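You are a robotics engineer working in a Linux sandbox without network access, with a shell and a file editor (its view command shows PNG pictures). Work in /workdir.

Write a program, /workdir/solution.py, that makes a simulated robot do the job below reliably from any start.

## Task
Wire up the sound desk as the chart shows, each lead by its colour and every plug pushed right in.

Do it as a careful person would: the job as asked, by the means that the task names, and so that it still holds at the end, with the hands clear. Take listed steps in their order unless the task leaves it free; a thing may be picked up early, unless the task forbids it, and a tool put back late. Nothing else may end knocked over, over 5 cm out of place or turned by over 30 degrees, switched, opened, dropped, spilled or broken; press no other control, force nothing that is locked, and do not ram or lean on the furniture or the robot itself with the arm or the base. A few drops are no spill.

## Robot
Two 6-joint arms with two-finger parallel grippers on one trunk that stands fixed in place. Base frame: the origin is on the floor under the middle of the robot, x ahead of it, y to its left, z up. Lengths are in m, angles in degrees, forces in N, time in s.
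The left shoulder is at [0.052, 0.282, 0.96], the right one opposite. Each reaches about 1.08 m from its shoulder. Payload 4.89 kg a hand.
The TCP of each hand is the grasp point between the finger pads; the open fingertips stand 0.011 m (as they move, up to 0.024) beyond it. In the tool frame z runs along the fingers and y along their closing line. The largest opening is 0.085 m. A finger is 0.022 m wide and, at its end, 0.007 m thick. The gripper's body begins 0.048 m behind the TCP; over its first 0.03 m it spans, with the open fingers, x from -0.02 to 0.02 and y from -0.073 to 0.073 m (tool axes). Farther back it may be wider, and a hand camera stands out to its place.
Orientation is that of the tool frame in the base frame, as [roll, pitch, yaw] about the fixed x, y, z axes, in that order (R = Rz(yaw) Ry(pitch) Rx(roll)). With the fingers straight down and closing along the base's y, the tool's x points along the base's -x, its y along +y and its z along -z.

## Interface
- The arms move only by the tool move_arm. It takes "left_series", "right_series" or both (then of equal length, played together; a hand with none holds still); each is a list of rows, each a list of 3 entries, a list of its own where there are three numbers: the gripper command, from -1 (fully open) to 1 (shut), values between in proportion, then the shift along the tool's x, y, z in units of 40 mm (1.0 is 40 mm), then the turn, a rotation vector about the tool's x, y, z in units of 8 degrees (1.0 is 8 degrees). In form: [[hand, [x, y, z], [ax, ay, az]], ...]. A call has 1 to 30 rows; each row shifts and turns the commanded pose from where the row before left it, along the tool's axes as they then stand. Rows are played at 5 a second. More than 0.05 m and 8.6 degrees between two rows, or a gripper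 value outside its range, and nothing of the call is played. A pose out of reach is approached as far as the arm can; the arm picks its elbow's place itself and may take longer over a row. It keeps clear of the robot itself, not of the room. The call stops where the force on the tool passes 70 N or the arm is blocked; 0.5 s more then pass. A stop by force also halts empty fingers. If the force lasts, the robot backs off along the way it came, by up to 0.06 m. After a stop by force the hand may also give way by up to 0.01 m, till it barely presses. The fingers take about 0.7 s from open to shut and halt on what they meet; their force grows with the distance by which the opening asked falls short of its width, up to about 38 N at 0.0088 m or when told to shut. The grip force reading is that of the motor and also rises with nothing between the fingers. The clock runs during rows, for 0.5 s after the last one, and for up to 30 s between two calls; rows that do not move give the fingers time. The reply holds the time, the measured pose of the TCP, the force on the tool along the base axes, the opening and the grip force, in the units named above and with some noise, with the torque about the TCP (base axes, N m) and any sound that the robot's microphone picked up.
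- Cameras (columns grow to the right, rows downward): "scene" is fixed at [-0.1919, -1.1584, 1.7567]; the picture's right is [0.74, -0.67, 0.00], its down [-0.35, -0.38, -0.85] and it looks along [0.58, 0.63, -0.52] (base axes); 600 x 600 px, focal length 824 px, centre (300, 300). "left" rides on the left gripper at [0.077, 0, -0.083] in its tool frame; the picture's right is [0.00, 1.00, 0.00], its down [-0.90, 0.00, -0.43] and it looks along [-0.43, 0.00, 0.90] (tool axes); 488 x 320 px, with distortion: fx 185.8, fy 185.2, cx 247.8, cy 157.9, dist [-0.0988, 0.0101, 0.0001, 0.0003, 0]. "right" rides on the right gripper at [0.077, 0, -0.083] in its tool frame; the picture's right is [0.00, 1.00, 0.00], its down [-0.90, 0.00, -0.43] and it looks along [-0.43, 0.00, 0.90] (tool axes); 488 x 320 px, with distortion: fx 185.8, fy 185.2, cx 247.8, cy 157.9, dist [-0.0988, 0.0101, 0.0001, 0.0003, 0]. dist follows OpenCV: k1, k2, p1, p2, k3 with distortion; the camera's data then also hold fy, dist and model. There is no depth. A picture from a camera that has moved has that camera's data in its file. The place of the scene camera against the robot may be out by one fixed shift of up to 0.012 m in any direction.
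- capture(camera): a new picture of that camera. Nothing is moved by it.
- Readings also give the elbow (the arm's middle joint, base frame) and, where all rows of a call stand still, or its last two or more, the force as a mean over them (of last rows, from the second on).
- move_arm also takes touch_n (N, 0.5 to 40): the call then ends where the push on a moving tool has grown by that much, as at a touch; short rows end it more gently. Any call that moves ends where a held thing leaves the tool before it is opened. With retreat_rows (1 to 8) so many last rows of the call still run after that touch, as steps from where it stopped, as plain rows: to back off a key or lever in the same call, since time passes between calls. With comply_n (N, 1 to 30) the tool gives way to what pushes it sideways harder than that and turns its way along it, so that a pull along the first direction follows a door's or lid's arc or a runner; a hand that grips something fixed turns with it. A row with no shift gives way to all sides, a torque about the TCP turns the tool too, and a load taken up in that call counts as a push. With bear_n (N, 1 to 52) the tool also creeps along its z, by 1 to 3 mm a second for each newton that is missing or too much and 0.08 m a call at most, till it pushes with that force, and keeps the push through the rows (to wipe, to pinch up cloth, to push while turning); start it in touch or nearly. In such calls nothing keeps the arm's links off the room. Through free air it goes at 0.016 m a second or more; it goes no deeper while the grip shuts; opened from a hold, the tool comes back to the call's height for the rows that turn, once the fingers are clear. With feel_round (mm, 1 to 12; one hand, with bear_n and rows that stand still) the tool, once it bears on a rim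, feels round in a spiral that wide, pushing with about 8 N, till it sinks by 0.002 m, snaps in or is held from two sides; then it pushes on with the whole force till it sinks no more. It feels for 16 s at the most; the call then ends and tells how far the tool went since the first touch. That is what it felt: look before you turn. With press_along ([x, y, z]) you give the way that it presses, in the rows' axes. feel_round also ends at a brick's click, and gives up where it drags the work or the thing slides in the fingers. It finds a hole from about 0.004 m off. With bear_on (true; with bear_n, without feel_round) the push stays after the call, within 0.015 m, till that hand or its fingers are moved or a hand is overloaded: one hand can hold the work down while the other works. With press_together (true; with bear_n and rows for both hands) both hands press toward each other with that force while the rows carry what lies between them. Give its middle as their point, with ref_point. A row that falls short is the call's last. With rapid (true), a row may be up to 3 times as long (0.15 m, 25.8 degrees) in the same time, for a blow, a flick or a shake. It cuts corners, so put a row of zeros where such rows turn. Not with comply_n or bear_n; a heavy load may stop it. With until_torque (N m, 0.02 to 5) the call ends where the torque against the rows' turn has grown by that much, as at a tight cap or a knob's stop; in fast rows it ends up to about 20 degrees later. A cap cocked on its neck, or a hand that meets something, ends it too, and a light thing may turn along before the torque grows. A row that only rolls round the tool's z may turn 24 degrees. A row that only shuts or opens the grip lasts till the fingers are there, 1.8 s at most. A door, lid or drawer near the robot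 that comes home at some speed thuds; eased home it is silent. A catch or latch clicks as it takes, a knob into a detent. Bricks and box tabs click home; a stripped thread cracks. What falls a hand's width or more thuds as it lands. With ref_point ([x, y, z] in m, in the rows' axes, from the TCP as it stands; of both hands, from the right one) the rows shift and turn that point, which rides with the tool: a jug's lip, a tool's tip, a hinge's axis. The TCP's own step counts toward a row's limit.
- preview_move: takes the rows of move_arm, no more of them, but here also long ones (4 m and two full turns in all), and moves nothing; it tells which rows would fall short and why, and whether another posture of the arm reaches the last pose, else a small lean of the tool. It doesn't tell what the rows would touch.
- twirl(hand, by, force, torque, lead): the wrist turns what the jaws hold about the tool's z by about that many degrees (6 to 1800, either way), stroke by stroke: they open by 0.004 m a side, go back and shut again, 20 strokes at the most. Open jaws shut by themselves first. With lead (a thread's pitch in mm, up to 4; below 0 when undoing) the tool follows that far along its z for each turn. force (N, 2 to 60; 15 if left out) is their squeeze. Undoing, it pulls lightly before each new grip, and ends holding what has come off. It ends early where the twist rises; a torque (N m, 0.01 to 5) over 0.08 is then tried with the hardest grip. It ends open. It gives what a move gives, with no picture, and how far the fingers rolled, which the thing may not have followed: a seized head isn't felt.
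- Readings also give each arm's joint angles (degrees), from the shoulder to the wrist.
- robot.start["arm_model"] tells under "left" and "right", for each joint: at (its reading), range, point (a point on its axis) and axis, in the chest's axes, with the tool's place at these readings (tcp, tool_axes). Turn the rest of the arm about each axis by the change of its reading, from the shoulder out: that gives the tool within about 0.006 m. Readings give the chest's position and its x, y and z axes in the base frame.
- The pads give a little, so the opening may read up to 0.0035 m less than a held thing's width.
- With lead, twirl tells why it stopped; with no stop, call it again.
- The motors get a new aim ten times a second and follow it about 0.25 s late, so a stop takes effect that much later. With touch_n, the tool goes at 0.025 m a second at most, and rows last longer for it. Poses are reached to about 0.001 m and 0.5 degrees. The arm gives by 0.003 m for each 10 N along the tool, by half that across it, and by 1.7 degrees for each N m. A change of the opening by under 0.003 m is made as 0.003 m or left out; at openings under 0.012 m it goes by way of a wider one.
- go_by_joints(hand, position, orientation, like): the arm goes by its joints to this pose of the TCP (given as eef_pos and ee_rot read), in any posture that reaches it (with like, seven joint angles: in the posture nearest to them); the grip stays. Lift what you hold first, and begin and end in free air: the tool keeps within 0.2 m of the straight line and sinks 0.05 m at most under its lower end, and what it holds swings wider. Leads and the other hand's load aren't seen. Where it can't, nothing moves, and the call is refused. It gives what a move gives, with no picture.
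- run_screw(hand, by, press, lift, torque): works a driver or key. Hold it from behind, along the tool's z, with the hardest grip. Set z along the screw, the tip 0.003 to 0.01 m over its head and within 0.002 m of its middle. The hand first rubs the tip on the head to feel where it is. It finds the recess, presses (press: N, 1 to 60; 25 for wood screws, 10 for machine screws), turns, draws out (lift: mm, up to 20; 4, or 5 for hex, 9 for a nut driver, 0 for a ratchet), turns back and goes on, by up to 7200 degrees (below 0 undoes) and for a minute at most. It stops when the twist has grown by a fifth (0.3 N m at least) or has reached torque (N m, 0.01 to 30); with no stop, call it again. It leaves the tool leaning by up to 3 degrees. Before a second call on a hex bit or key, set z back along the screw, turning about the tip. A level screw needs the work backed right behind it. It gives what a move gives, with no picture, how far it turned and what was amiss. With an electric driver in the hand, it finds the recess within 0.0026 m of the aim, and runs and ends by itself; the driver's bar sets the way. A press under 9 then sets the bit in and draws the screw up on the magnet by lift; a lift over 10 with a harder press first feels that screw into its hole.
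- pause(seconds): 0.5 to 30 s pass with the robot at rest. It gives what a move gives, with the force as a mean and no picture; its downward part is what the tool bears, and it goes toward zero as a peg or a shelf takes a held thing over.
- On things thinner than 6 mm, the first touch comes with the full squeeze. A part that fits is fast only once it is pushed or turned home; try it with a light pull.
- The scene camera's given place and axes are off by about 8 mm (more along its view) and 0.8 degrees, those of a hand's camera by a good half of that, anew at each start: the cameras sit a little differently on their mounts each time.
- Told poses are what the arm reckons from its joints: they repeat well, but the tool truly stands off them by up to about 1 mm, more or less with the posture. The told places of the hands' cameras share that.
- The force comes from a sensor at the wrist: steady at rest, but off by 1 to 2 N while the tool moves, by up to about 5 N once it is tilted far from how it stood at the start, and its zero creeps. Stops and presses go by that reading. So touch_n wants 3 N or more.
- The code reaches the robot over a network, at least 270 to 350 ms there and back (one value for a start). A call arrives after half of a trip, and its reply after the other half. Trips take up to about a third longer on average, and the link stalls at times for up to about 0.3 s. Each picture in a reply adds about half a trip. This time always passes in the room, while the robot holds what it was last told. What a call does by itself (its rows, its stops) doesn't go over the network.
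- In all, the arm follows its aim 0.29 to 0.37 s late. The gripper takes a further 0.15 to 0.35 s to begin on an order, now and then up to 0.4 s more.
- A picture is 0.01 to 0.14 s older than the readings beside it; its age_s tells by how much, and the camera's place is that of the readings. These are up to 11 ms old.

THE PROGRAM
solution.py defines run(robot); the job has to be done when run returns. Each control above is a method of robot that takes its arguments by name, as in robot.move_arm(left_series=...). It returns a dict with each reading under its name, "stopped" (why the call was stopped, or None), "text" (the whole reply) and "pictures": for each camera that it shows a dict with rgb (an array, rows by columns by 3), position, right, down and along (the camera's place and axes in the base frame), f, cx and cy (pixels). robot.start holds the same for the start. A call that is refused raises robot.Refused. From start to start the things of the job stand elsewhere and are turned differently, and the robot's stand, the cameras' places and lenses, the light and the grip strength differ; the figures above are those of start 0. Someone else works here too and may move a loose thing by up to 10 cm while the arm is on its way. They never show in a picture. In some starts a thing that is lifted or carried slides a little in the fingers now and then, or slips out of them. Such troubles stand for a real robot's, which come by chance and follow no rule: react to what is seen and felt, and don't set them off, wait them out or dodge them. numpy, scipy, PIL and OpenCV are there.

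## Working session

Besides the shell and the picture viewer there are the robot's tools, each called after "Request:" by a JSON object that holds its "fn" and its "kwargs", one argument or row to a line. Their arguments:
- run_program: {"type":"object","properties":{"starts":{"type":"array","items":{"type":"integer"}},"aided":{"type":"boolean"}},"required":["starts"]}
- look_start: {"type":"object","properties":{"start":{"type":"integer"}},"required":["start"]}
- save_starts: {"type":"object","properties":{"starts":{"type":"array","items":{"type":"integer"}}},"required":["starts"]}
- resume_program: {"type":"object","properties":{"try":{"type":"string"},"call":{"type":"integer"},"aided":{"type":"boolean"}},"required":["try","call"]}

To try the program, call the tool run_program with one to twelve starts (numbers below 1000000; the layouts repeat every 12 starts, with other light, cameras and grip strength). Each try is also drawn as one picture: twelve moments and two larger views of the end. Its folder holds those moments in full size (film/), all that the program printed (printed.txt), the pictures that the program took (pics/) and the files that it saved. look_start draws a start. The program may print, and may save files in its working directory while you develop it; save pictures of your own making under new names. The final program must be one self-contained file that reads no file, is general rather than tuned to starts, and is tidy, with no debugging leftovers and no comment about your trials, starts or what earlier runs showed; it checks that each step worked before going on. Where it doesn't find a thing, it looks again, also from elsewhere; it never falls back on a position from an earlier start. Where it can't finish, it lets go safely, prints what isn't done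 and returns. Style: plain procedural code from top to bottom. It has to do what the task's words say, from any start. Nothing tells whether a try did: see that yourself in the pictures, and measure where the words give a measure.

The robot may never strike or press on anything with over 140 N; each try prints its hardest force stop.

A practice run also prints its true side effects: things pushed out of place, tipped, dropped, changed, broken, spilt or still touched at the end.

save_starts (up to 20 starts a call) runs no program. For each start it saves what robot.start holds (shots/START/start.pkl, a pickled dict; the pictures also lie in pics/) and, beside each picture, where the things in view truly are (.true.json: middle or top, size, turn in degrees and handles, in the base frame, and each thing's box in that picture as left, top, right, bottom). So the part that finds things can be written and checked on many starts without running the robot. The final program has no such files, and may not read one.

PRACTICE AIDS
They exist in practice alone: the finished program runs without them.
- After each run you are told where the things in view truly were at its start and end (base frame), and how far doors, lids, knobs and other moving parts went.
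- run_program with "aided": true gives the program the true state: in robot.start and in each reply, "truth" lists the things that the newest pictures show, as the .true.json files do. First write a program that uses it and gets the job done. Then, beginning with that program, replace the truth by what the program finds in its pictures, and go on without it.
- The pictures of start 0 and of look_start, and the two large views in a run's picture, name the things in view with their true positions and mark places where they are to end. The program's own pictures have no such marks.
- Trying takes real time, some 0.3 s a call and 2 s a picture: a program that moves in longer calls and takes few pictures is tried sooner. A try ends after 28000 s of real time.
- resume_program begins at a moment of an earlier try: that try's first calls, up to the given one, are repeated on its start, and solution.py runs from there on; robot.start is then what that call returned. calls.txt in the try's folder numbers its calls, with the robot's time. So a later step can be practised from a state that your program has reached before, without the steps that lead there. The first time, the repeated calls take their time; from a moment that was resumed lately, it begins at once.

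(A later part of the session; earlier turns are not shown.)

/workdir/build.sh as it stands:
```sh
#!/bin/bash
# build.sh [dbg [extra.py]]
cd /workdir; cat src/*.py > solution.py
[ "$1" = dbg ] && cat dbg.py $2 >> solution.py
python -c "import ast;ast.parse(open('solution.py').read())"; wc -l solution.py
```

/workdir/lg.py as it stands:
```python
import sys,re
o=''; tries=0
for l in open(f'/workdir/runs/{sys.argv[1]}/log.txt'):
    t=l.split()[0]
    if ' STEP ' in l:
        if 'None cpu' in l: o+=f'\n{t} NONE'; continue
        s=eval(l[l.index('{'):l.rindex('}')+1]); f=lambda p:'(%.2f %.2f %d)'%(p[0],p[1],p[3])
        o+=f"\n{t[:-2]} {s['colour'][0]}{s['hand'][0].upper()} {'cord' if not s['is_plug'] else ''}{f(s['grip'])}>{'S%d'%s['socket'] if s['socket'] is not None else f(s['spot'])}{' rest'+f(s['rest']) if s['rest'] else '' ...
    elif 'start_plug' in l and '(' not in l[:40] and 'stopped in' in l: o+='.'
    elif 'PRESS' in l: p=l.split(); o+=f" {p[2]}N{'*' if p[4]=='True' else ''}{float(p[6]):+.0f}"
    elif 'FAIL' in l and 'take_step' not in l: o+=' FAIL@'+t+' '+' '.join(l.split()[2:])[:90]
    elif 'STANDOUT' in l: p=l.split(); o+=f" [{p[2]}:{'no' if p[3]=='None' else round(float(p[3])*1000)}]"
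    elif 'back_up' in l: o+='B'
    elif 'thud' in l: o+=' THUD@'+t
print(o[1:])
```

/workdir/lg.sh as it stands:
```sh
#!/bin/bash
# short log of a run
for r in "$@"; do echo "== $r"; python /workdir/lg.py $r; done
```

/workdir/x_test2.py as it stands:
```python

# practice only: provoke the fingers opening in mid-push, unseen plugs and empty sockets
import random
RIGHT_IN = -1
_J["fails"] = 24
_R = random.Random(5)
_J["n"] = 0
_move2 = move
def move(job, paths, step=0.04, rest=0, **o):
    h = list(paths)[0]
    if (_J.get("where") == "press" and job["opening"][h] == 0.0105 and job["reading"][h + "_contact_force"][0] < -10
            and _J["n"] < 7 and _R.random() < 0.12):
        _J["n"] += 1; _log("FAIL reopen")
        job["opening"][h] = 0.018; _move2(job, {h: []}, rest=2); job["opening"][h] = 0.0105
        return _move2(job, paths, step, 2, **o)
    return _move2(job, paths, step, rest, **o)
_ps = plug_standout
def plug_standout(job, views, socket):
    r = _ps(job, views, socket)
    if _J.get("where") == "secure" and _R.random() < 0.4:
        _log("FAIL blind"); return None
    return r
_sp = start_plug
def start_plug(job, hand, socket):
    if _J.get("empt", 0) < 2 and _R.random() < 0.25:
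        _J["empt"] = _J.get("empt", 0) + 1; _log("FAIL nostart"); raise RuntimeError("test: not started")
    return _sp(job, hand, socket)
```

Request:
{"fn": "run_program", "kwargs": {
  "starts": [8320,115,2405],
  "aided": true
}}

```text
start 8320: the program ran to its end; ended at 1708 s after 893 calls; force stops 0; side effects: none; picture: runs/028_start8320/film.png
truly, at the start (base frame, m): yellow lead middle [0.866, -0.37, 0.743]; yellow plug middle [0.828, -0.18, 0.747], turned 12.0 degrees; yellow plug middle [0.903, -0.559, 0.747], turned -169.0 degrees; green lead middle [0.691, 0.147, 0.743]; green plug middle [0.702, 0.339, 0.747], turned 0.0 degrees; green plug middle [0.681, -0.046, 0.747], turned 136.0 degrees; blue lead middle [0.82, 0.155, 0.743]; blue plug middle [0.828, 0.348, 0.747], turned 178.0 degrees; blue plug middle [0.815, -0.037, 0.747], turned -1.0 degrees; red lead middle [0.63, -0.25, 0.743]; red plug middle [0.632, -0.057, 0.747], turned 0.0 degrees; red plug middle [0.626, -0.443, 0.747], turned 179.0 degrees; purple lead middle [0.773, 0.118, 0.743]; purple plug middle [0.764, 0.311, 0.747], turned 3.0 degrees; purple plug middle [0.781, -0.075, 0.747], turned -178.0 degrees; studio speaker middle [0.92, -0.313, 0.808], turned -90.0 degrees
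truly, at the end (base frame, m): yellow lead middle [0.757, 0.113, 0.76]; yellow plug middle [0.861, 0.18, 0.774], turned -91.0 degrees; yellow plug middle [0.861, 0.032, 0.774], turned -88.0 degrees; green lead middle [0.756, 0.037, 0.758]; green plug middle [0.861, 0.102, 0.774], turned -92.0 degrees; green plug middle [0.861, -0.01, 0.774], turned -92.0 degrees; blue lead middle [0.754, -0.113, 0.76]; blue plug middle [0.861, -0.155, 0.774], turned 88.0 degrees; blue plug middle [0.861, -0.052, 0.774], turned 90.0 degrees; red lead middle [0.755, -0.138, 0.758]; red plug middle [0.861, -0.197, 0.774], turned -118.0 degrees; red plug middle [0.861, -0.094, 0.774], turned -90.0 degrees; purple lead middle [0.753, -0.284, 0.759]; purple plug middle [0.861, -0.239, 0.774], turned -93.0 degrees; purple plug middle [0.861, -0.313, 0.774], turned -89.0 degrees; studio speaker middle [0.921, -0.313, 0.808], turned -90.0 degrees
Setback: the plug did not go home in RECORDER RIGHT
Setback: test: not started
Setback: test: not started
Setback: the plug did not go home in RECEIVER OUT
Setback: the plug did not go home in JINGLES OUT
Setback: the plug did not go home in MIXER MIC
All plugs are in.
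seated 10 steps 15 clock 1707.5

start 115: the program ran to its end; ended at 1688 s after 934 calls; force stops 0; side effects: none; picture: runs/028_start115/film.png
truly, at the start (base frame, m): yellow lead middle [0.791, -0.287, 0.743]; yellow plug middle [0.789, -0.094, 0.747], turned 1.0 degrees; yellow plug middle [0.791, -0.48, 0.747], turned 180.0 degrees; green lead middle [0.688, 0.13, 0.743]; green plug middle [0.71, 0.322, 0.747], turned -4.0 degrees; green plug middle [0.665, -0.061, 0.747], turned 133.0 degrees; blue lead middle [0.845, 0.252, 0.743]; blue plug middle [0.867, 0.444, 0.747], turned 166.0 degrees; blue plug middle [0.844, 0.059, 0.747], turned 5.0 degrees; red lead middle [0.727, -0.217, 0.743]; red plug middle [0.717, -0.024, 0.747], turned 3.0 degrees; red plug middle [0.735, -0.409, 0.747], turned -178.0 degrees; purple lead middle [0.804, 0.092, 0.743]; purple plug middle [0.779, 0.283, 0.747], turned 7.0 degrees; purple plug middle [0.83, -0.1, 0.747], turned -174.0 degrees; wireless receiver middle [0.92, 0.23, 0.802], turned -90.0 degrees
truly, at the end (base frame, m): yellow lead middle [0.758, 0.163, 0.761]; yellow plug middle [0.861, 0.082, 0.774], turned -90.0 degrees; yellow plug middle [0.861, 0.23, 0.774], turned 86.0 degrees; green lead middle [0.756, 0.087, 0.758]; green plug middle [0.861, 0.152, 0.774], turned -91.0 degrees; green plug middle [0.861, 0.04, 0.774], turned -88.0 degrees; blue lead middle [0.755, -0.065, 0.759]; blue plug middle [0.861, -0.105, 0.774], turned -86.0 degrees; blue plug middle [0.861, -0.002, 0.774], turned 91.0 degrees; red lead middle [0.755, -0.088, 0.758]; red plug middle [0.861, -0.147, 0.774], turned 90.0 degrees; red plug middle [0.861, -0.044, 0.774], turned -88.0 degrees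; purple lead middle [0.753, -0.237, 0.759]; purple plug middle [0.861, -0.189, 0.774], turned -88.0 degrees; purple plug middle [0.861, -0.269, 0.774], turned -87.0 degrees
Setback: the plug did not go home in JINGLES OUT
Setback: test: not started
Setback: the plug did not go home in RECORDER RIGHT
Setback: test: not started
Setback: the plug did not go home in MIXER MIC
Setback: the plug did not go home in RECORDER MONITOR
Setback: the plug did not go home in RECORDER MONITOR
Setback: the plug did not go home in SPEAKER INPUT
Setback: the plug did not go home in RECORDER RIGHT
! 1654.9 press  stopped in row 1 (right hand): the held thing left the tool; the commanded pose is now the measured one
All plugs are in.
seated 10 steps 14 clock 1688.0

start 2405: the program ran to its end; ended at 1661 s after 880 calls; force stops 0; side effects: none; picture: runs/028_start2405/film.png
truly, at the start (base frame, m): yellow lead middle [0.806, -0.271, 0.743]; yellow plug middle [0.815, -0.078, 0.747], turned -2.0 degrees; yellow plug middle [0.795, -0.464, 0.747], turned 176.0 degrees; green lead middle [0.667, 0.199, 0.743]; green plug middle [0.688, 0.39, 0.747], turned -3.0 degrees; green plug middle [0.646, 0.007, 0.747], turned 133.0 degrees; blue lead middle [0.82, 0.265, 0.743]; blue plug middle [0.808, 0.458, 0.747], turned -177.0 degrees; blue plug middle [0.833, 0.073, 0.747], turned 4.0 degrees; red lead middle [0.66, -0.257, 0.743]; red plug middle [0.702, -0.068, 0.747], turned -12.0 degrees; red plug middle [0.615, -0.444, 0.747], turned 166.0 degrees; purple lead middle [0.773, 0.207, 0.743]; purple plug middle [0.75, 0.398, 0.747], turned 7.0 degrees; purple plug middle [0.794, 0.015, 0.747], turned -174.0 degrees; studio speaker middle [0.92, -0.263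, 0.808], turned -90.0 degrees
truly, at the end (base frame, m): yellow lead middle [0.758, 0.165, 0.761]; yellow plug middle [0.861, 0.234, 0.774], turned -92.0 degrees; yellow plug middle [0.861, 0.082, 0.774], turned 106.0 degrees; green lead middle [0.755, 0.088, 0.758]; green plug middle [0.861, 0.04, 0.774], turned -91.0 degrees; green plug middle [0.861, 0.152, 0.774], turned 89.0 degrees; blue lead middle [0.754, -0.064, 0.76]; blue plug middle [0.861, -0.105, 0.774], turned 90.0 degrees; blue plug middle [0.861, -0.002, 0.774], turned 90.0 degrees; red lead middle [0.755, -0.088, 0.758]; red plug middle [0.861, -0.147, 0.774], turned 91.0 degrees; red plug middle [0.861, -0.044, 0.774], turned -87.0 degrees; purple lead middle [0.754, -0.232, 0.758]; purple plug middle [0.861, -0.263, 0.774], turned 93.0 degrees; purple plug middle [0.861, -0.189, 0.774], turned -73.0 degrees
Setback: test: not started
Setback: test: not started
Setback: the plug did not go home in MIXER LINE
Setback: the plug did not go home in SPEAKER INPUT
Setback: the plug did not go home in RECEIVER OUT
All plugs are in.
seated 10 steps 14 clock 1660.9
```

```bash
cd /workdir; ./lg.sh 028_start115 | cut -c1-420
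```

```text
== 028_start115
40 gL (0.67 -0.05 -96)>S3 rest(0.69 0.32 120) c8.9. 10N-1 12N-1 FAIL@133.0 reopen 19N*-2
144 gL (0.66 0.30 91)>S1 c0.1. 9N-1 12N-2 FAIL@206.5 reopen 2N*-9 FAIL@214.4 push_home the plug did not go home in JINGLES OUT [1:-1] 29N+1
242 rR (0.72 -0.03 92)>S5 rest(0.69 -0.32 -120) c9.4 FAIL@297.7 nostart [5:no] FAIL@314.5 blind 0N-6
336 rR (0.67 -0.39 -86)>S5 rest(0.69 -0.32 -120) c0.8. 10N-0 14N-1 19N*+0
433 rR (0.68 -0.31 -84)>S7 c0.1. 8N-1 11N-2 FAIL@491.5 reopen 9N-8 FAIL@503.5 push_home the plug did not go home in RECORDER RIGHT [7:5] 19N*+0
533 bL (0.87 0.43 78)>S6 rest(0.67 0.16 125) c11.2.. 9N-0 13N-1 16N*+0
636 bL (0.65 0.14 95)>S4 c0.1.. 8N-0 14N-2 18N*-0
709 yR (0.79 -0.47 -88)>(0.65 0.00 90) rest(0.65 -0.38 -90) c11.2
765 yL (0.65 0.01 88)>S2 rest(0.69 0.36 120) c0.7 FAIL@821.6 nostart [2:no] FAIL@838.7 blind 0N-10
861 yL (0.67 0.41 81)>S2 rest(0.69 0.36 120) c0.8.. 10N-0 11N-1 FAIL@944.9 reopen 10N-7 FAIL@957.2 push_home the plug did not go home in MIXER MIC [2:4] FAIL@963.2 blind 17N*-1
986 yL (0.66 0.35 96)>S0 c0.1. 10N-1 13N-2 19N*-2
1058 pL (0.78 0.27 97)>(0.65 0.00 -90) rest(0.65 0.38 90) c15.8
1116 pR (0.65 0.00 -87)>S8 rest(0.69 -0.47 -120) c0.7. 9N-1 13N-1 FAIL@1204.9 reopen 10N*-7 FAIL@1217.4 push_home the plug did not go home in RECORDER MONITOR [8:-2] FAIL@1223.2 blind FAIL@1238.7 reopen 29N-1 FAIL@1246.0 push_home the plug did not go home in RECORDER MONITOR FAIL@1246.0 secure the plug did not go home in RECORDER MONITOR [8:0] 28N+0
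1275 pR (0.69 -0.42 -67)>S9 c0.2B 20N+1B.. 9N+0 13N-1 FAIL@1350.5 reopen 10N-8 FAIL@1365.0 push_home the plug did not go home in SPEAKER INPUT [9:1] FAIL@1371.0 blind 18N*+1 [0:-1] [1:0] [2:0] [3:0] [4:0] [5:0] [6:1] [7:1] [8:1] [9:1] [0:0] FAIL@1412.5 blind 30N-1 [1:-1] 29N+0 [2:0] FAIL@1462.2 blind 31N+1 [3:-2] 28N-1 [4:0] 27N+0 [5:1] 31N+1 [6:0] FAIL@1565.1 blind 28N+0 [7:0] FAIL@1589.7 blind -0N-7 FAIL@1608.1 pus
```

View /workdir/runs/028_start8320/film.png

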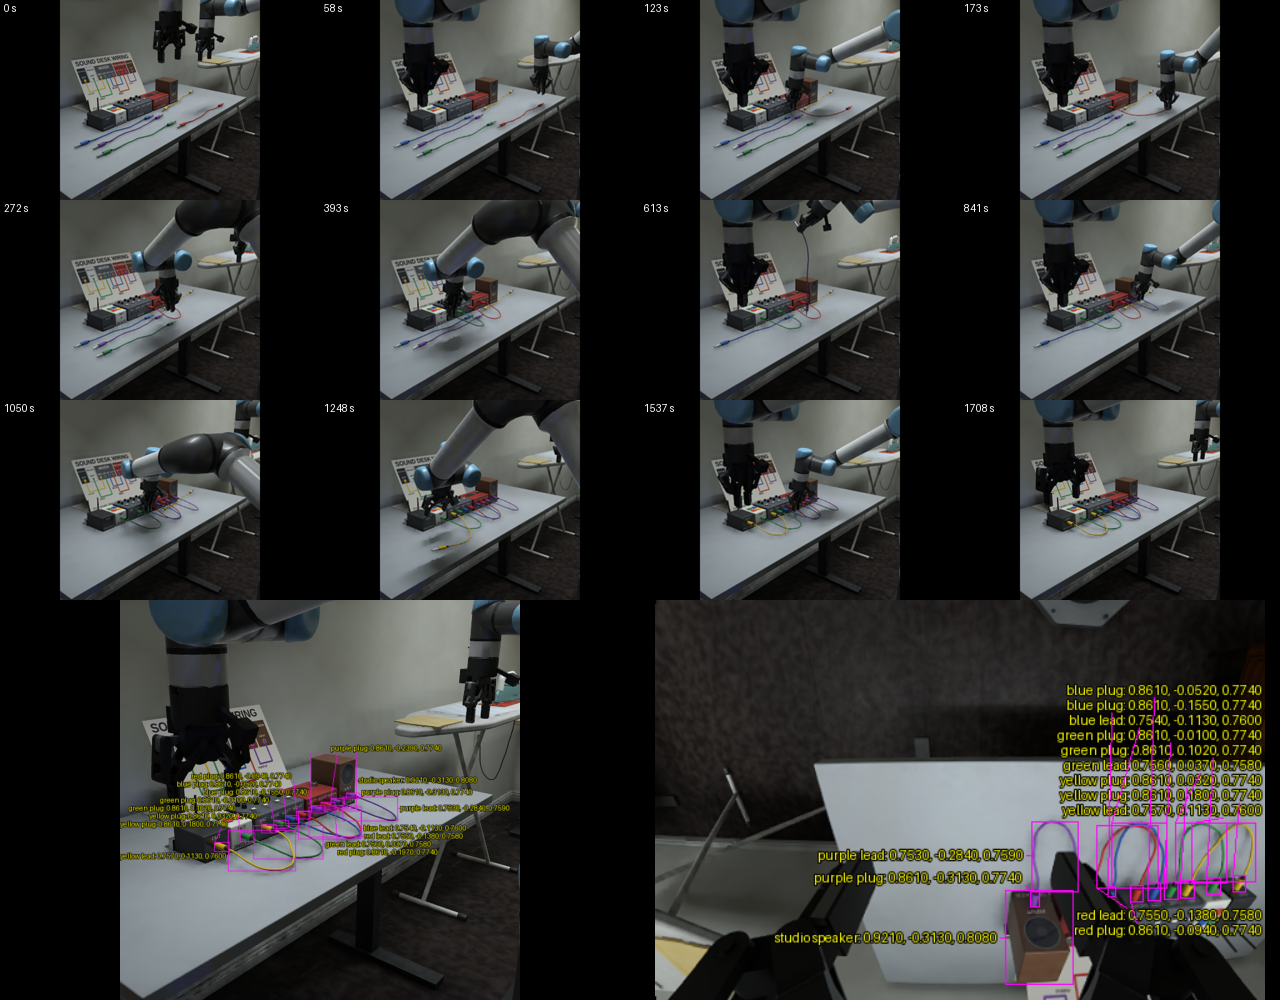

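```bash
cd /workdir && awk '$1+0>1589 && $1+0<1690' runs/028_start115/log.txt | cut -c1-170 | grep -v "fit 0" | head -60
```

```text
1589.7   #869 look_at_box r [ 781.6 -171.8  855.6] [-0.1 19.9  0.1] err [0.2 0.2 0.5] F [0.0, 1.6, 1.8] M 0.09 w 0.0851   
1589.7 BOX 3 [ 865.989 -147.084  773.635    0.487    0.084] cpu 0.8
1589.7 STANDOUT 7 0.0
1589.7 FAIL blind
1593.0   #871 secure r [ 815.8 -148.2  817.5] [ 0.4 10.   0. ] err [ 0.  -0.7 -0.1] F [0.1, 0.2, 0.9] M 0.04 w 0.0299   
1594.9   #872 push_home r [ 815.8 -148.2  817.4] [ 0.4 10.   0. ] err [0. 0. 0.] F [0.3, 0.5, 1.2] M 0.07 w 0.02   
1596.2   #873 push_home r [ 816.4 -147.1  787.6] [ 0.4 10.   0. ] err [ 0.6  0.4 -0. ] F [-0.5, 1.0, 1.8] M -0.04 w 0.02   
1598.2   #874 push_home r [ 816.4 -147.2  787.6] [ 0.4 10.   0. ] err [0. 0. 0.] F [-0.3, 1.1, 2.1] M 0.01 w 0.0108   
1599.3   #875 press r [ 818.8 -147.6  787.8] [ 0.4 10.   0. ] err [-0.6 -0.4  0.2] F [0.3, 1.3, 2.1] M 0.08 w 0.0108   
1600.5   #876 press r [ 821.7 -147.4  787.7] [0.4 9.9 0. ] err [-0.1  0.1 -0.1] F [-2.3, 1.2, 1.7] M 0.07 w 0.0108   
1601.6   #877 press r [ 822.2 -147.4  787.5] [ 0.4  9.8 -0.3] err [-2.5 -0.1 -0.1] F [-11.2, 0.2, 2.5] M 0.13 w 0.0115   
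1603.9   #878 press r [ 828.5 -148.2  787.4] [ 0.5 10.  -0.1] err [ 3.3 -0.6 -0.4] F [0.0, 1.0, 1.0] M 0.04 w 0.0147   
1605.0   #879 press r [ 828.4 -147.8  787.5] [ 0.5 10.1 -0.1] err [-0.2  0.4  0.1] F [0.0, 1.1, 0.6] M -0.01 w 0.0136   
1605.0 PRESS -0 N False short -6.6
1607.0   #880 push_home r [ 828.4 -147.8  787.5] [ 0.5 10.1 -0.1] err [0. 0. 0.] F [0.0, 1.2, 0.6] M 0.02 w 0.0237   
1608.1   #881 push_home r [ 822.4 -147.2  787.9] [ 0.5 10.1  0. ] err [-0.   0.7  0.4] F [0.8, 0.8, 0.8] M 0.12 w 0.0237   
1608.1 FAIL push_home the plug did not go home in RECORDER RIGHT
1608.1 FAIL secure the plug did not go home in RECORDER RIGHT
1609.9   #882 let_go r [ 822.1 -147.   909.5] [ 0.5 10.1 -0.1] err [-0.3  0.2 -0.6] F [0.1, 1.3, 0.9] M 0.02 w 0.0237   
1611.8   #883 look_at_box r [ 781.2 -164.4  855.4] [ 0.  20.1  0.1] err [ 0.2 -0.3  0.3] F [-0.3, 1.1, 1.8] M 0.05 w 0.0851   
1614.1   #885 look_at_box r [ 780.8 -213.8  855.2] [ 0.  20.1  0.1] err [-0.2  0.3  0.1] F [0.2, 1.6, 1.5] M 0.11 w 0.0851   
1614.1 BOX 3 [ 865.569 -146.665  774.137    0.303    0.195] cpu 0.8
1614.1 STANDOUT 8 -0.0005
1617.4   #887 secure r [ 816.1 -189.1  818.3] [ 0.1  9.7 -0.4] err [ 0.  -0.2  0.3] F [-0.3, 0.5, 1.1] M -0.01 w 0.0299   
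1619.3   #888 push_home r [ 816.1 -189.1  818.3] [ 0.1  9.7 -0.5] err [0. 0. 0.] F [-0.3, 0.4, 1.0] M -0.03 w 0.02   
1620.9   #889 push_home r [ 816.  -189.1  787.2] [ 0.7 10.2  0.3] err [-0.1 -0.2 -0.8] F [0.1, 1.1, 1.5] M 0.05 w 0.02   
1622.8   #890 push_home r [ 816.  -189.1  787.3] [ 0.6 10.2  0.4] err [0. 0. 0.] F [0.1, 0.8, 1.4] M 0.04 w 0.0099   
1624.0   #891 press r [ 818.9 -188.4  787.3] [ 0.6 10.2  0.4] err [-0.1  0.7  0. ] F [-0.2, 1.1, 1.1] M 0.0 w 0.0099   
1625.1   #892 press r [ 821.7 -189.1  787.2] [ 0.6 10.1  0.4] err [-0.2 -0.8 -0. ] F [-2.3, 1.2, 0.6] M -0.03 w 0.0099   
1626.2   #893 press r [ 822.2 -188.7  786.9] [0.6 9.8 0.3] err [-2.5  0.3 -0.1] F [-10.9, -0.1, 2.6] M 0.11 w 0.0103   
1627.3   #894 press r [ 822.6 -188.5  786.8] [0.4 9.4 0.3] err [-2.6  0.4 -0.6] F [-18.2, 0.3, 3.0] M 0.3 w 0.0108   
1628.5   #895 press r [ 823.  -188.2  786.8] [0.3 8.8 0.1] err [-2.6  0.4 -0.7] F [-27.3, -1.7, 4.6] M 0.46 w 0.0108   
1629.6   #896 press r [ 821.6 -189.1  787.8] [ 0.4 10.   0.2] err [ 8.2 -0.8  1. ] F [-1.4, 1.6, -0.2] M 0.06 w 0.0099   
1629.6 PRESS 27 N False short -0.0
1631.5   #897 push_home r [ 821.6 -189.1  787.8] [ 0.4 10.   0.2] err [0. 0. 0.] F [-0.1, 0.6, 1.1] M 0.01 w 0.0239   
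1632.7   #898 push_home r [ 815.4 -188.9  787.6] [ 0.4 10.1  0.2] err [-0.2  0.2 -0.2] F [-0.2, 1.0, 1.2] M 0.0 w 0.0239   
1634.4   #899 let_go r [ 815.7 -188.8  910.2] [ 0.4 10.   0.2] err [0.3 0.1 0.1] F [0.2, 0.6, 0.5] M 0.06 w 0.0239   
1636.3   #900 look_at_box r [ 782.2 -245.2  854.9] [ 0.1 20.2  0. ] err [-0.2 -0.4 -0.2] F [0.5, 1.2, 1.7] M 0.16 w 0.0851   
1638.6   #902 look_at_box r [ 782.7 -294.6  855.6] [-0.  20.2  0. ] err [0.3 0.2 0.5] F [0.1, 1.5, 1.5] M 0.11 w 0.0851   
1638.6 BOX 4 [ 866.336 -269.029  773.609    0.858    0.741] cpu 0.4
1638.6 STANDOUT 9 -0.001
1641.6   #904 secure r [ 816.8 -269.8  817.1] [0.5 9.7 0. ] err [-0.3 -0.  -0.5] F [-0.5, 0.7, 1.5] M -0.04 w 0.0297   
1643.5   #905 push_home r [ 816.8 -269.8  817.1] [0.5 9.7 0. ] err [0. 0. 0.] F [-0.7, 0.8, 1.4] M -0.05 w 0.0196   
1644.9   #906 push_home r [ 817.5 -269.3  787.7] [ 1.  10.1  0.1] err [0.4 0.5 0.1] F [-0.2, 0.8, 1.3] M -0.02 w 0.0196   
1646.8   #907 push_home r [ 817.3 -269.7  787.4] [ 1.  10.2  0.1] err [0. 0. 0.] F [-0.5, 0.7, 1.0] M -0.06 w 0.0108   
1648.0   #908 press r [ 819.7 -270.2  787.8] [ 1.  10.2  0.1] err [-0.6 -0.5  0.4] F [-0.5, 1.0, 1.4] M -0.05 w 0.0108   
1649.2   #909 press r [ 821.9 -269.7  787.5] [ 0.9 10.   0.1] err [-0.8  0.4 -0.4] F [-4.8, 0.3, 1.2] M 0.07 w 0.0108   
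1650.3   #910 press r [ 822.3 -269.7  787.3] [0.9 9.7 0.1] err [-2.6  0.  -0.3] F [-11.6, 0.8, 1.9] M 0.09 w 0.0115   
1651.4   #911 press r [ 822.9 -269.6  787. ] [0.9 9.1 0.1] err [-2.4 -0.  -0.7] F [-22.1, -0.1, 2.8] M 0.32 w 0.012   
1653.2   #912 press r [ 823.4 -269.7  786.9] [0.7 8.5 0.2] err [-2.3 -0.  -0.9] F [-28.6, -0.6, 3.1] M 0.42 w 0.0124   
1654.9   #913 press r [ 821.5 -269.9  788.7] [0.8 9.7 0. ] err [ 7.9 -0.1  1.8] F [-1.2, 0.4, -0.1] M 0.08 w 0.0108   stopped in row 1 (right hand): the held thing left t
1654.9 PRESS 28 N False short 0.7
1656.9   #914 push_home r [ 821.4 -269.9  788.8] [0.8 9.7 0. ] err [0. 0. 0.] F [0.1, 0.9, 0.5] M 0.02 w 0.0244   
1658.0   #915 push_home r [ 815.9 -270.1  788.5] [0.8 9.7 0. ] err [ 0.5 -0.1 -0.3] F [0.2, 1.1, 1.5] M 0.05 w 0.0244   
1659.8   #916 let_go r [ 815.6 -270.3  910. ] [0.8 9.6 0. ] err [-0.3 -0.2 -0.1] F [-0.1, 1.0, 0.3] M -0.02 w 0.0244   
1662.1   #917 look_at_box r [ 780.4 -121.1  855.3] [ 0.1 20.3 -0.1] err [-0.2  0.6  0.2] F [0.5, 1.8, 1.8] M 0.16 w 0.0851   
1664.4   #919 look_at_box r [ 780.8 -171.7  854.4] [ 0.1 19.8  0.2] err [ 0.2 -0.  -0.7] F [0.2, 1.9, 1.9] M 0.13 w 0.0851   
1664.4 BOX 3 [ 866.111 -146.961  773.684    0.017    0.257] cpu 0.9
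1664.4 STANDOUT 7 0.0
1664.4 FAIL blind
```

```bash
cd /workdir && ./build.sh && awk 'length>100' solution.py | wc -l && python -m pyflakes solution.py 2>&1 | head; grep -n "open(\|pickle\|truth\|_log" solution.py; python - <<'E'
import random
random.seed(77)
for k in range(3):
    print([12*random.randrange(2000,83000)+r for r in range(12)])
E
cp solution.py solution_clean_v1.py
```

```text
1307 solution.py
0
python3.13: No module named pyflakes
[421500, 536605, 334346, 402255, 327760, 204977, 483786, 773059, 901496, 985545, 398050, 252815]
[898332, 811405, 27818, 464307, 68596, 805949, 295602, 324775, 821936, 635145, 311638, 545387]
[529644, 208501, 161126, 890631, 433504, 863861, 762714, 346399, 378836, 325497, 137062, 151331]
```

Request:
{"fn": "run_program", "kwargs": {
  "starts": [421500,536605,334346,402255,327760,204977,483786,773059,901496,985545,398050,252815]
}}

```text
start 421500: the program ran to its end; ended at 1101 s after 575 calls; force stops 0; side effects: none; picture: runs/029_start421500/film.png
truly, at the start (base frame, m): yellow lead middle [0.846, -0.263, 0.743]; yellow plug middle [0.831, -0.071, 0.747], turned 5.0 degrees; yellow plug middle [0.858, -0.456, 0.747], turned -177.0 degrees; green lead middle [0.661, 0.204, 0.743]; green plug middle [0.692, 0.394, 0.747], turned -6.0 degrees; green plug middle [0.631, 0.013, 0.747], turned 130.0 degrees; blue lead middle [0.809, 0.229, 0.745]; blue plug middle [0.818, 0.422, 0.747], turned 173.0 degrees; blue plug middle [0.804, 0.036, 0.747], turned -8.0 degrees; red lead middle [0.664, -0.15, 0.743]; red plug middle [0.668, 0.043, 0.747], turned -1.0 degrees; red plug middle [0.659, -0.343, 0.747], turned 178.0 degrees; purple lead middle [0.806, 0.206, 0.743]; purple plug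 middle [0.864, 0.389, 0.747], turned -17.0 degrees; purple plug middle [0.748, 0.023, 0.747], turned 165.0 degrees; studio speaker middle [0.918, -0.267, 0.808], turned -94.0 degrees
truly, at the end (base frame, m): yellow lead middle [0.758, 0.168, 0.76]; yellow plug middle [0.861, 0.241, 0.774], turned -90.0 degrees; yellow plug middle [0.861, 0.082, 0.774], turned -91.0 degrees; green lead middle [0.756, 0.088, 0.757]; green plug middle [0.861, 0.153, 0.774], turned -90.0 degrees; green plug middle [0.861, 0.04, 0.774], turned -94.0 degrees; blue lead middle [0.754, -0.062, 0.761]; blue plug middle [0.861, -0.105, 0.774], turned 90.0 degrees; blue plug middle [0.861, -0.002, 0.774], turned 90.0 degrees; red lead middle [0.755, -0.088, 0.758]; red plug middle [0.861, -0.147, 0.774], turned 89.0 degrees; red plug middle [0.861, -0.044, 0.774], turned -91.0 degrees; purple lead middle [0.753, -0.238, 0.759]; purple plug middle [0.861, -0.189, 0.774], turned -89.0 degrees; purple plug middle [0.861, -0.27, 0.774], turned -88.0 degrees
All plugs are in.

start 536605: the program ran to its end; ended at 1049 s after 533 calls; force stops 0; side effects: none; picture: runs/029_start536605/film.png
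truly, at the start (base frame, m): yellow lead middle [0.8, -0.255, 0.743]; yellow plug middle [0.805, -0.062, 0.747], turned -1.0 degrees; yellow plug middle [0.792, -0.448, 0.747], turned 178.0 degrees; green lead middle [0.652, 0.196, 0.743]; green plug middle [0.66, 0.389, 0.747], turned 1.0 degrees; green plug middle [0.644, 0.003, 0.747], turned 137.0 degrees; blue lead middle [0.83, 0.16, 0.743]; blue plug middle [0.823, 0.352, 0.747], turned -178.0 degrees; blue plug middle [0.839, -0.033, 0.747], turned 3.0 degrees; red lead middle [0.612, -0.166, 0.743]; red plug middle [0.605, 0.027, 0.747], turned 2.0 degrees; red plug middle [0.617, -0.359, 0.747], turned -179.0 degrees; purple lead middle [0.765, 0.123, 0.743]; purple plug middle [0.771, 0.316, 0.747], turned -1.0 degrees; purple plug middle [0.757, -0.07, 0.747], turned 177.0 degrees; studio speaker middle [0.92, -0.263, 0.808], turned -90.0 degrees
truly, at the end (base frame, m): yellow lead middle [0.757, 0.163, 0.76]; yellow plug middle [0.861, 0.23, 0.774], turned -90.0 degrees; yellow plug middle [0.861, 0.082, 0.774], turned -93.0 degrees; green lead middle [0.756, 0.087, 0.757]; green plug middle [0.861, 0.152, 0.774], turned -90.0 degrees; green plug middle [0.861, 0.04, 0.774], turned 103.0 degrees; blue lead middle [0.754, -0.062, 0.76]; blue plug middle [0.861, -0.105, 0.774], turned 89.0 degrees; blue plug middle [0.861, -0.002, 0.774], turned 89.0 degrees; red lead middle [0.754, -0.087, 0.759]; red plug middle [0.861, -0.044, 0.774], turned -89.0 degrees; red plug middle [0.861, -0.147, 0.774], turned -90.0 degrees; purple lead middle [0.753, -0.234, 0.759]; purple plug middle [0.861, -0.189, 0.774], turned -93.0 degrees; purple plug middle [0.861, -0.263, 0.774], turned -89.0 degrees
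All plugs are in.

start 334346: the program ran to its end; ended at 1027 s after 560 calls; force stops 0; side effects: none; picture: runs/029_start334346/film.png
truly, at the start (base frame, m): yellow lead middle [0.856, -0.325, 0.747]; yellow plug middle [0.796, -0.145, 0.747], turned 0.0 degrees; yellow plug middle [0.897, -0.51, 0.747], turned -172.0 degrees; green lead middle [0.721, 0.209, 0.743]; green plug middle [0.724, 0.397, 0.747], turned -170.0 degrees; green plug middle [0.683, 0.022, 0.747], turned -7.0 degrees; blue lead middle [0.841, 0.177, 0.743]; blue plug middle [0.844, 0.37, 0.747], turned 179.0 degrees; blue plug middle [0.84, -0.016, 0.747], turned 0.0 degrees; red lead middle [0.657, -0.234, 0.743]; red plug middle [0.629, -0.042, 0.747], turned 8.0 degrees; red plug middle [0.682, -0.425, 0.747], turned -173.0 degrees; purple lead middle [0.707, 0.21, 0.745]; purple plug middle [0.68, 0.402, 0.747], turned -175.0 degrees; purple plug middle [0.745, 0.021, 0.747], turned 13.0 degrees; studio speaker middle [0.901, -0.265, 0.81], turned -87.0 degrees
truly, at the end (base frame, m): yellow lead middle [0.758, 0.171, 0.76]; yellow plug middle [0.86, 0.243, 0.774], turned -93.0 degrees; yellow plug middle [0.861, 0.082, 0.774], turned -90.0 degrees; green lead middle [0.756, 0.087, 0.757]; green plug middle [0.861, 0.152, 0.774], turned -92.0 degrees; green plug middle [0.861, 0.04, 0.774], turned 92.0 degrees; blue lead middle [0.754, -0.062, 0.76]; blue plug middle [0.861, -0.105, 0.774], turned 89.0 degrees; blue plug middle [0.861, -0.002, 0.774], turned 90.0 degrees; red lead middle [0.754, -0.087, 0.758]; red plug middle [0.861, -0.044, 0.774], turned -88.0 degrees; red plug middle [0.861, -0.147, 0.774], turned -91.0 degrees; purple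 lead middle [0.755, -0.255, 0.758]; purple plug middle [0.858, -0.295, 0.774], turned 99.0 degrees; purple plug middle [0.861, -0.189, 0.774], turned 91.0 degrees
All plugs are in.

start 402255: the program ran to its end; ended at 1118 s after 615 calls; force stops 0; side effects: none; picture: runs/029_start402255/film.png
truly, at the start (base frame, m): yellow lead middle [0.838, -0.174, 0.743]; yellow plug middle [0.789, 0.013, 0.747], turned 15.0 degrees; yellow plug middle [0.884, -0.361, 0.747], turned -166.0 degrees; green lead middle [0.641, 0.235, 0.743]; green plug middle [0.649, 0.428, 0.747], turned 1.0 degrees; green plug middle [0.634, 0.042, 0.747], turned 137.0 degrees; blue lead middle [0.825, 0.33, 0.743]; blue plug middle [0.849, 0.521, 0.747], turned 173.0 degrees; blue plug middle [0.803, 0.138, 0.747], turned -6.0 degrees; red lead middle [0.76, -0.195, 0.743]; red plug middle [0.706, -0.01, 0.747], turned 17.0 degrees; red plug middle [0.812, -0.381, 0.747], turned -165.0 degrees; purple lead middle [0.766, 0.353, 0.743]; purple plug middle [0.775, 0.546, 0.747], turned -2.0 degrees; purple plug middle [0.756, 0.161, 0.747], turned 177.0 degrees; wireless receiver middle [0.92, 0.33, 0.802], turned -90.0 degrees
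truly, at the end (base frame, m): yellow lead middle [0.757, 0.261, 0.761]; yellow plug middle [0.861, 0.182, 0.774], turned -92.0 degrees; yellow plug middle [0.861, 0.33, 0.774], turned 87.0 degrees; green lead middle [0.756, 0.187, 0.757]; green plug middle [0.861, 0.252, 0.774], turned -90.0 degrees; green plug middle [0.861, 0.14, 0.774], turned -107.0 degrees; blue lead middle [0.755, 0.038, 0.76]; blue plug middle [0.861, 0.098, 0.774], turned 89.0 degrees; blue plug middle [0.861, -0.005, 0.774], turned 94.0 degrees; red lead middle [0.754, 0.012, 0.758]; red plug middle [0.861, 0.056, 0.774], turned -88.0 degrees; red plug middle [0.861, -0.047, 0.774], turned -91.0 degrees; purple lead middle [0.754, -0.137, 0.758]; purple plug middle [0.861, -0.171, 0.774], turned 94.0 degrees; purple plug middle [0.861, -0.089, 0.774], turned -91.0 degrees
All plugs are in.

start 327760: the program ran to its end; ended at 1062 s after 556 calls; force stops 0; side effects: none; picture: runs/029_start327760/film.png
truly, at the start (base frame, m): yellow lead middle [0.866, -0.37, 0.743]; yellow plug middle [0.828, -0.18, 0.747], turned 12.0 degrees; yellow plug middle [0.903, -0.559, 0.747], turned -169.0 degrees; green lead middle [0.691, 0.147, 0.743]; green plug middle [0.702, 0.339, 0.747], turned 0.0 degrees; green plug middle [0.681, -0.046, 0.747], turned 136.0 degrees; blue lead middle [0.82, 0.155, 0.743]; blue plug middle [0.828, 0.348, 0.747], turned 178.0 degrees; blue plug middle [0.815, -0.037, 0.747], turned -1.0 degrees; red lead middle [0.63, -0.25, 0.743]; red plug middle [0.632, -0.057, 0.747], turned 0.0 degrees; red plug middle [0.626, -0.443, 0.747], turned 179.0 degrees; purple lead middle [0.773, 0.118, 0.743]; purple plug middle [0.764, 0.311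, 0.747], turned 3.0 degrees; purple plug middle [0.781, -0.075, 0.747], turned -178.0 degrees; studio speaker middle [0.92, -0.313, 0.808], turned -90.0 degrees
truly, at the end (base frame, m): yellow lead middle [0.757, 0.113, 0.759]; yellow plug middle [0.861, 0.18, 0.774], turned -92.0 degrees; yellow plug middle [0.861, 0.032, 0.774], turned -92.0 degrees; green lead middle [0.756, 0.038, 0.757]; green plug middle [0.861, 0.102, 0.774], turned -91.0 degrees; green plug middle [0.861, -0.01, 0.774], turned 100.0 degrees; blue lead middle [0.754, -0.112, 0.759]; blue plug middle [0.861, -0.155, 0.774], turned 91.0 degrees; blue plug middle [0.861, -0.052, 0.774], turned 90.0 degrees; red lead middle [0.755, -0.138, 0.758]; red plug middle [0.861, -0.197, 0.774], turned -80.0 degrees; red plug middle [0.861, -0.094, 0.774], turned -92.0 degrees; purple lead middle [0.753, -0.284, 0.758]; purple plug middle [0.861, -0.239, 0.774], turned -85.0 degrees; purple plug middle [0.861, -0.313, 0.774], turned -89.0 degrees; studio speaker middle [0.921, -0.313, 0.808], turned -90.0 degrees
All plugs are in.

start 204977: the program ran to its end; ended at 1081 s after 550 calls; force stops 0; side effects: none; picture: runs/029_start204977/film.png
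truly, at the start (base frame, m): yellow lead middle [0.806, -0.271, 0.743]; yellow plug middle [0.815, -0.078, 0.747], turned -2.0 degrees; yellow plug middle [0.795, -0.464, 0.747], turned 176.0 degrees; green lead middle [0.667, 0.199, 0.743]; green plug middle [0.688, 0.39, 0.747], turned -3.0 degrees; green plug middle [0.646, 0.007, 0.747], turned 133.0 degrees; blue lead middle [0.82, 0.265, 0.743]; blue plug middle [0.808, 0.458, 0.747], turned -177.0 degrees; blue plug middle [0.833, 0.073, 0.747], turned 4.0 degrees; red lead middle [0.66, -0.257, 0.743]; red plug middle [0.702, -0.068, 0.747], turned -12.0 degrees; red plug middle [0.615, -0.444, 0.747], turned 166.0 degrees; purple lead middle [0.773, 0.207, 0.743]; purple plug middle [0.75, 0.398, 0.747], turned 7.0 degrees; purple plug middle [0.794, 0.015, 0.747], turned -174.0 degrees; studio speaker middle [0.92, -0.263, 0.808], turned -90.0 degrees
truly, at the end (base frame, m): yellow lead middle [0.757, 0.164, 0.76]; yellow plug middle [0.861, 0.233, 0.774], turned -92.0 degrees; yellow plug middle [0.861, 0.082, 0.774], turned -86.0 degrees; green lead middle [0.756, 0.087, 0.757]; green plug middle [0.861, 0.152, 0.774], turned -90.0 degrees; green plug middle [0.861, 0.04, 0.774], turned 123.0 degrees; blue lead middle [0.754, -0.063, 0.76]; blue plug middle [0.861, -0.105, 0.774], turned 89.0 degrees; blue plug middle [0.861, -0.002, 0.774], turned 90.0 degrees; red lead middle [0.755, -0.088, 0.757]; red plug middle [0.861, -0.147, 0.774], turned 80.0 degrees; red plug middle [0.861, -0.044, 0.774], turned -92.0 degrees; purple lead middle [0.753, -0.234, 0.758]; purple plug middle [0.861, -0.189, 0.774], turned -88.0 degrees; purple plug middle [0.861, -0.263, 0.774], turned -90.0 degrees
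All plugs are in.

start 483786: the program ran to its end; ended at 1119 s after 555 calls; force stops 0; side effects: none; picture: runs/029_start483786/film.png
truly, at the start (base frame, m): yellow lead middle [0.686, -0.129, 0.743]; yellow plug middle [0.721, 0.055, 0.747], turned -23.0 degrees; yellow plug middle [0.703, -0.32, 0.747], turned -172.0 degrees; green lead middle [0.655, 0.143, 0.743]; green plug middle [0.673, 0.335, 0.747], turned -1.0 degrees; green plug middle [0.638, -0.05, 0.747], turned 169.0 degrees; blue lead middle [0.829, 0.222, 0.743]; blue plug middle [0.827, 0.415, 0.747], turned -179.0 degrees; blue plug middle [0.834, 0.029, 0.747], turned 2.0 degrees; red lead middle [0.737, -0.23, 0.743]; red plug middle [0.725, -0.038, 0.747], turned 3.0 degrees; red plug middle [0.746, -0.423, 0.747], turned -178.0 degrees; purple lead middle [0.766, 0.171, 0.743]; purple plug middle [0.744, 0.362, 0.747], turned 7.0 degrees; purple plug middle [0.787, -0.022, 0.747], turned -174.0 degrees; studio speaker middle [0.918, -0.268, 0.808], turned -87.0 degrees
truly, at the end (base frame, m): yellow lead middle [0.758, 0.162, 0.76]; yellow plug middle [0.861, 0.082, 0.774], turned -77.0 degrees; yellow plug middle [0.861, 0.23, 0.774], turned 88.0 degrees; green lead middle [0.756, 0.087, 0.757]; green plug middle [0.861, 0.152, 0.774], turned -91.0 degrees; green plug middle [0.861, 0.04, 0.774], turned 99.0 degrees; blue lead middle [0.754, -0.063, 0.76]; blue plug middle [0.861, -0.105, 0.774], turned 89.0 degrees; blue plug middle [0.861, -0.002, 0.774], turned 90.0 degrees; red lead middle [0.755, -0.088, 0.757]; red plug middle [0.861, -0.147, 0.774], turned -88.0 degrees; red plug middle [0.861, -0.044, 0.774], turned 95.0 degrees; purple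 lead middle [0.754, -0.233, 0.758]; purple plug middle [0.861, -0.266, 0.774], turned 96.0 degrees; purple plug middle [0.861, -0.189, 0.774], turned -90.0 degrees
All plugs are in.

start 773059: the program ran to its end; ended at 1094 s after 570 calls; force stops 0; side effects: none; picture: runs/029_start773059/film.png
truly, at the start (base frame, m): yellow lead middle [0.791, -0.287, 0.743]; yellow plug middle [0.789, -0.094, 0.747], turned 1.0 degrees; yellow plug middle [0.791, -0.48, 0.747], turned 180.0 degrees; green lead middle [0.688, 0.13, 0.743]; green plug middle [0.71, 0.322, 0.747], turned -4.0 degrees; green plug middle [0.665, -0.061, 0.747], turned 133.0 degrees; blue lead middle [0.845, 0.252, 0.743]; blue plug middle [0.867, 0.444, 0.747], turned 166.0 degrees; blue plug middle [0.844, 0.059, 0.747], turned 5.0 degrees; red lead middle [0.727, -0.217, 0.743]; red plug middle [0.717, -0.024, 0.747], turned 3.0 degrees; red plug middle [0.735, -0.409, 0.747], turned -178.0 degrees; purple lead middle [0.804, 0.092, 0.743]; purple plug middle [0.779, 0.283, 0.747], turned 7.0 degrees; purple plug middle [0.83, -0.1, 0.747], turned -174.0 degrees
truly, at the end (base frame, m): yellow lead middle [0.757, 0.163, 0.76]; yellow plug middle [0.861, 0.23, 0.774], turned -91.0 degrees; yellow plug middle [0.861, 0.082, 0.774], turned -90.0 degrees; green lead middle [0.756, 0.087, 0.757]; green plug middle [0.861, 0.153, 0.774], turned -90.0 degrees; green plug middle [0.861, 0.04, 0.774], turned -124.0 degrees; blue lead middle [0.755, -0.064, 0.76]; blue plug middle [0.861, -0.105, 0.774], turned 88.0 degrees; blue plug middle [0.861, -0.002, 0.774], turned 90.0 degrees; red lead middle [0.754, -0.088, 0.759]; red plug middle [0.861, -0.044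, 0.774], turned -88.0 degrees; red plug middle [0.861, -0.147, 0.774], turned -90.0 degrees; purple lead middle [0.753, -0.238, 0.759]; purple plug middle [0.861, -0.189, 0.774], turned -90.0 degrees; purple plug middle [0.861, -0.268, 0.774], turned -88.0 degrees
All plugs are in.

start 901496: the program ran to its end; ended at 1098 s after 560 calls; force stops 0; side effects: none; picture: runs/029_start901496/film.png
truly, at the start (base frame, m): yellow lead middle [0.818, -0.272, 0.743]; yellow plug middle [0.819, -0.079, 0.747], turned 0.0 degrees; yellow plug middle [0.816, -0.465, 0.747], turned 179.0 degrees; green lead middle [0.68, 0.196, 0.743]; green plug middle [0.681, 0.389, 0.747], turned 3.0 degrees; green plug middle [0.679, 0.003, 0.747], turned 139.0 degrees; blue lead middle [0.837, 0.213, 0.743]; blue plug middle [0.857, 0.405, 0.747], turned 174.0 degrees; blue plug middle [0.818, 0.021, 0.747], turned -5.0 degrees; red lead middle [0.714, -0.301, 0.743]; red plug middle [0.755, -0.113, 0.747], turned -12.0 degrees; red plug middle [0.672, -0.49, 0.747], turned 167.0 degrees; purple lead middle [0.747, 0.268, 0.743]; purple plug middle [0.718, 0.459, 0.747], turned 9.0 degrees; purple plug middle [0.773, 0.077, 0.747], turned -172.0 degrees
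truly, at the end (base frame, m): yellow lead middle [0.758, 0.167, 0.76]; yellow plug middle [0.861, 0.239, 0.774], turned -91.0 degrees; yellow plug middle [0.861, 0.082, 0.774], turned -92.0 degrees; green lead middle [0.756, 0.088, 0.757]; green plug middle [0.861, 0.152, 0.774], turned -90.0 degrees; green plug middle [0.861, 0.04, 0.774], turned 93.0 degrees; blue lead middle [0.754, -0.061, 0.759]; blue plug middle [0.861, -0.105, 0.774], turned 89.0 degrees; blue plug middle [0.861, -0.002, 0.774], turned 90.0 degrees; red lead middle [0.755, -0.088, 0.757]; red plug middle [0.861, -0.147, 0.774], turned 87.0 degrees; red plug middle [0.861, -0.044, 0.774], turned -92.0 degrees; purple lead middle [0.753, -0.235, 0.758]; purple plug middle [0.861, -0.189, 0.774], turned 83.0 degrees; purple plug middle [0.861, -0.263, 0.774], turned -88.0 degrees
All plugs are in.

start 985545: the program ran to its end; ended at 1083 s after 568 calls; force stops 0; side effects: none; picture: runs/029_start985545/film.png
truly, at the start (base frame, m): yellow lead middle [0.821, -0.317, 0.743]; yellow plug middle [0.805, -0.124, 0.747], turned 5.0 degrees; yellow plug middle [0.835, -0.509, 0.747], turned -176.0 degrees; green lead middle [0.622, 0.176, 0.743]; green plug middle [0.634, 0.369, 0.747], turned 0.0 degrees; green plug middle [0.61, -0.017, 0.747], turned 136.0 degrees; blue lead middle [0.818, 0.159, 0.743]; blue plug middle [0.822, 0.352, 0.747], turned 178.0 degrees; blue plug middle [0.816, -0.034, 0.747], turned 0.0 degrees; red lead middle [0.738, -0.272, 0.743]; red plug middle [0.71, -0.08, 0.747], turned 9.0 degrees; red plug middle [0.764, -0.463, 0.747], turned -173.0 degrees; purple lead middle [0.841, 0.252, 0.743]; purple plug middle [0.849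, 0.445, 0.747], turned -2.0 degrees; purple plug middle [0.833, 0.059, 0.747], turned 177.0 degrees
truly, at the end (base frame, m): yellow lead middle [0.758, 0.164, 0.76]; yellow plug middle [0.861, 0.234, 0.774], turned -91.0 degrees; yellow plug middle [0.861, 0.082, 0.774], turned -92.0 degrees; green lead middle [0.756, 0.088, 0.758]; green plug middle [0.861, 0.152, 0.774], turned -91.0 degrees; green plug middle [0.861, 0.04, 0.774], turned -92.0 degrees; blue lead middle [0.754, -0.062, 0.76]; blue plug middle [0.861, -0.105, 0.774], turned -83.0 degrees; blue plug middle [0.861, -0.002, 0.774], turned 89.0 degrees; red lead middle [0.754, -0.088, 0.759]; red plug middle [0.861, -0.044, 0.774], turned -89.0 degrees; red plug middle [0.861, -0.147, 0.774], turned -90.0 degrees; purple lead middle [0.754, -0.239, 0.758]; purple plug middle [0.861, -0.189, 0.774], turned -90.0 degrees; purple plug middle [0.861, -0.263, 0.774], turned -89.0 degrees
All plugs are in.

start 398050: the program ran to its end; ended at 1056 s after 536 calls; force stops 0; side effects: none; picture: runs/029_start398050/film.png
truly, at the start (base frame, m): yellow lead middle [0.821, -0.163, 0.743]; yellow plug middle [0.786, 0.027, 0.747], turned 11.0 degrees; yellow plug middle [0.853, -0.353, 0.747], turned -171.0 degrees; green lead middle [0.614, 0.224, 0.743]; green plug middle [0.605, 0.417, 0.747], turned 6.0 degrees; green plug middle [0.623, 0.032, 0.747], turned 142.0 degrees; blue lead middle [0.847, 0.328, 0.743]; blue plug middle [0.892, 0.516, 0.747], turned 167.0 degrees; blue plug middle [0.807, 0.139, 0.747], turned -12.0 degrees; red lead middle [0.685, -0.171, 0.743]; red plug middle [0.707, 0.021, 0.747], turned -6.0 degrees; red plug middle [0.662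, -0.362, 0.747], turned 173.0 degrees; purple lead middle [0.79, 0.349, 0.743]; purple plug middle [0.823, 0.539, 0.747], turned -10.0 degrees; purple plug middle [0.754, 0.159, 0.747], turned 169.0 degrees; studio speaker middle [0.92, -0.163, 0.808], turned -90.0 degrees
truly, at the end (base frame, m): yellow lead middle [0.757, 0.263, 0.76]; yellow plug middle [0.861, 0.33, 0.774], turned -91.0 degrees; yellow plug middle [0.861, 0.182, 0.774], turned -85.0 degrees; green lead middle [0.755, 0.189, 0.758]; green plug middle [0.861, 0.14, 0.774], turned -76.0 degrees; green plug middle [0.861, 0.252, 0.774], turned 91.0 degrees; blue lead middle [0.755, 0.038, 0.759]; blue plug middle [0.861, 0.098, 0.774], turned 89.0 degrees; blue plug middle [0.861, -0.005, 0.774], turned -118.0 degrees; red lead middle [0.755, 0.012, 0.757]; red plug middle [0.861, -0.047, 0.774], turned 87.0 degrees; red plug middle [0.861, 0.056, 0.774], turned -92.0 degrees; purple lead middle [0.754, -0.132, 0.758]; purple plug middle [0.861, -0.163, 0.774], turned 93.0 degrees; purple plug middle [0.861, -0.089, 0.774], turned -89.0 degrees
All plugs are in.

start 252815: the program ran to its end; ended at 1078 s after 584 calls; force stops 0; side effects: none; picture: runs/029_start252815/film.png
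truly, at the start (base frame, m): yellow lead middle [0.786, -0.394, 0.743]; yellow plug middle [0.77, -0.201, 0.747], turned 5.0 degrees; yellow plug middle [0.8, -0.586, 0.747], turned -176.0 degrees; green lead middle [0.657, 0.041, 0.743]; green plug middle [0.699, 0.229, 0.747], turned -9.0 degrees; green plug middle [0.615, -0.147, 0.747], turned 127.0 degrees; blue lead middle [0.804, 0.038, 0.743]; blue plug middle [0.802, 0.231, 0.747], turned -180.0 degrees; blue plug middle [0.808, -0.155, 0.747], turned 1.0 degrees; red lead middle [0.701, -0.278, 0.743]; red plug middle [0.71, -0.085, 0.747], turned -2.0 degrees; red plug middle [0.691, -0.47, 0.747], turned 177.0 degrees; purple lead middle [0.764, 0.157, 0.743]; purple plug middle [0.773, 0.349, 0.747], turned -2.0 degrees; purple plug middle [0.753, -0.036, 0.747], turned 176.0 degrees; studio speaker middle [0.92, -0.363, 0.808], turned -90.0 degrees
truly, at the end (base frame, m): yellow lead middle [0.758, 0.064, 0.759]; yellow plug middle [0.861, 0.134, 0.774], turned -89.0 degrees; yellow plug middle [0.861, -0.018, 0.774], turned -91.0 degrees; green lead middle [0.756, -0.012, 0.757]; green plug middle [0.861, 0.052, 0.774], turned -91.0 degrees; green plug middle [0.861, -0.06, 0.774], turned 92.0 degrees; blue lead middle [0.755, -0.161, 0.759]; blue plug middle [0.861, -0.102, 0.774], turned -89.0 degrees; blue plug middle [0.861, -0.205, 0.774], turned 89.0 degrees; red lead middle [0.755, -0.188, 0.757]; red plug middle [0.861, -0.247, 0.774], turned 89.0 degrees; red plug middle [0.861, -0.144, 0.774], turned -94.0 degrees; purple lead middle [0.754, -0.333, 0.758]; purple plug middle [0.861, -0.363, 0.774], turned 95.0 degrees; purple plug middle [0.861, -0.289, 0.774], turned -92.0 degrees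; studio speaker middle [0.921, -0.363, 0.808], turned -90.0 degrees
All plugs are in.
```

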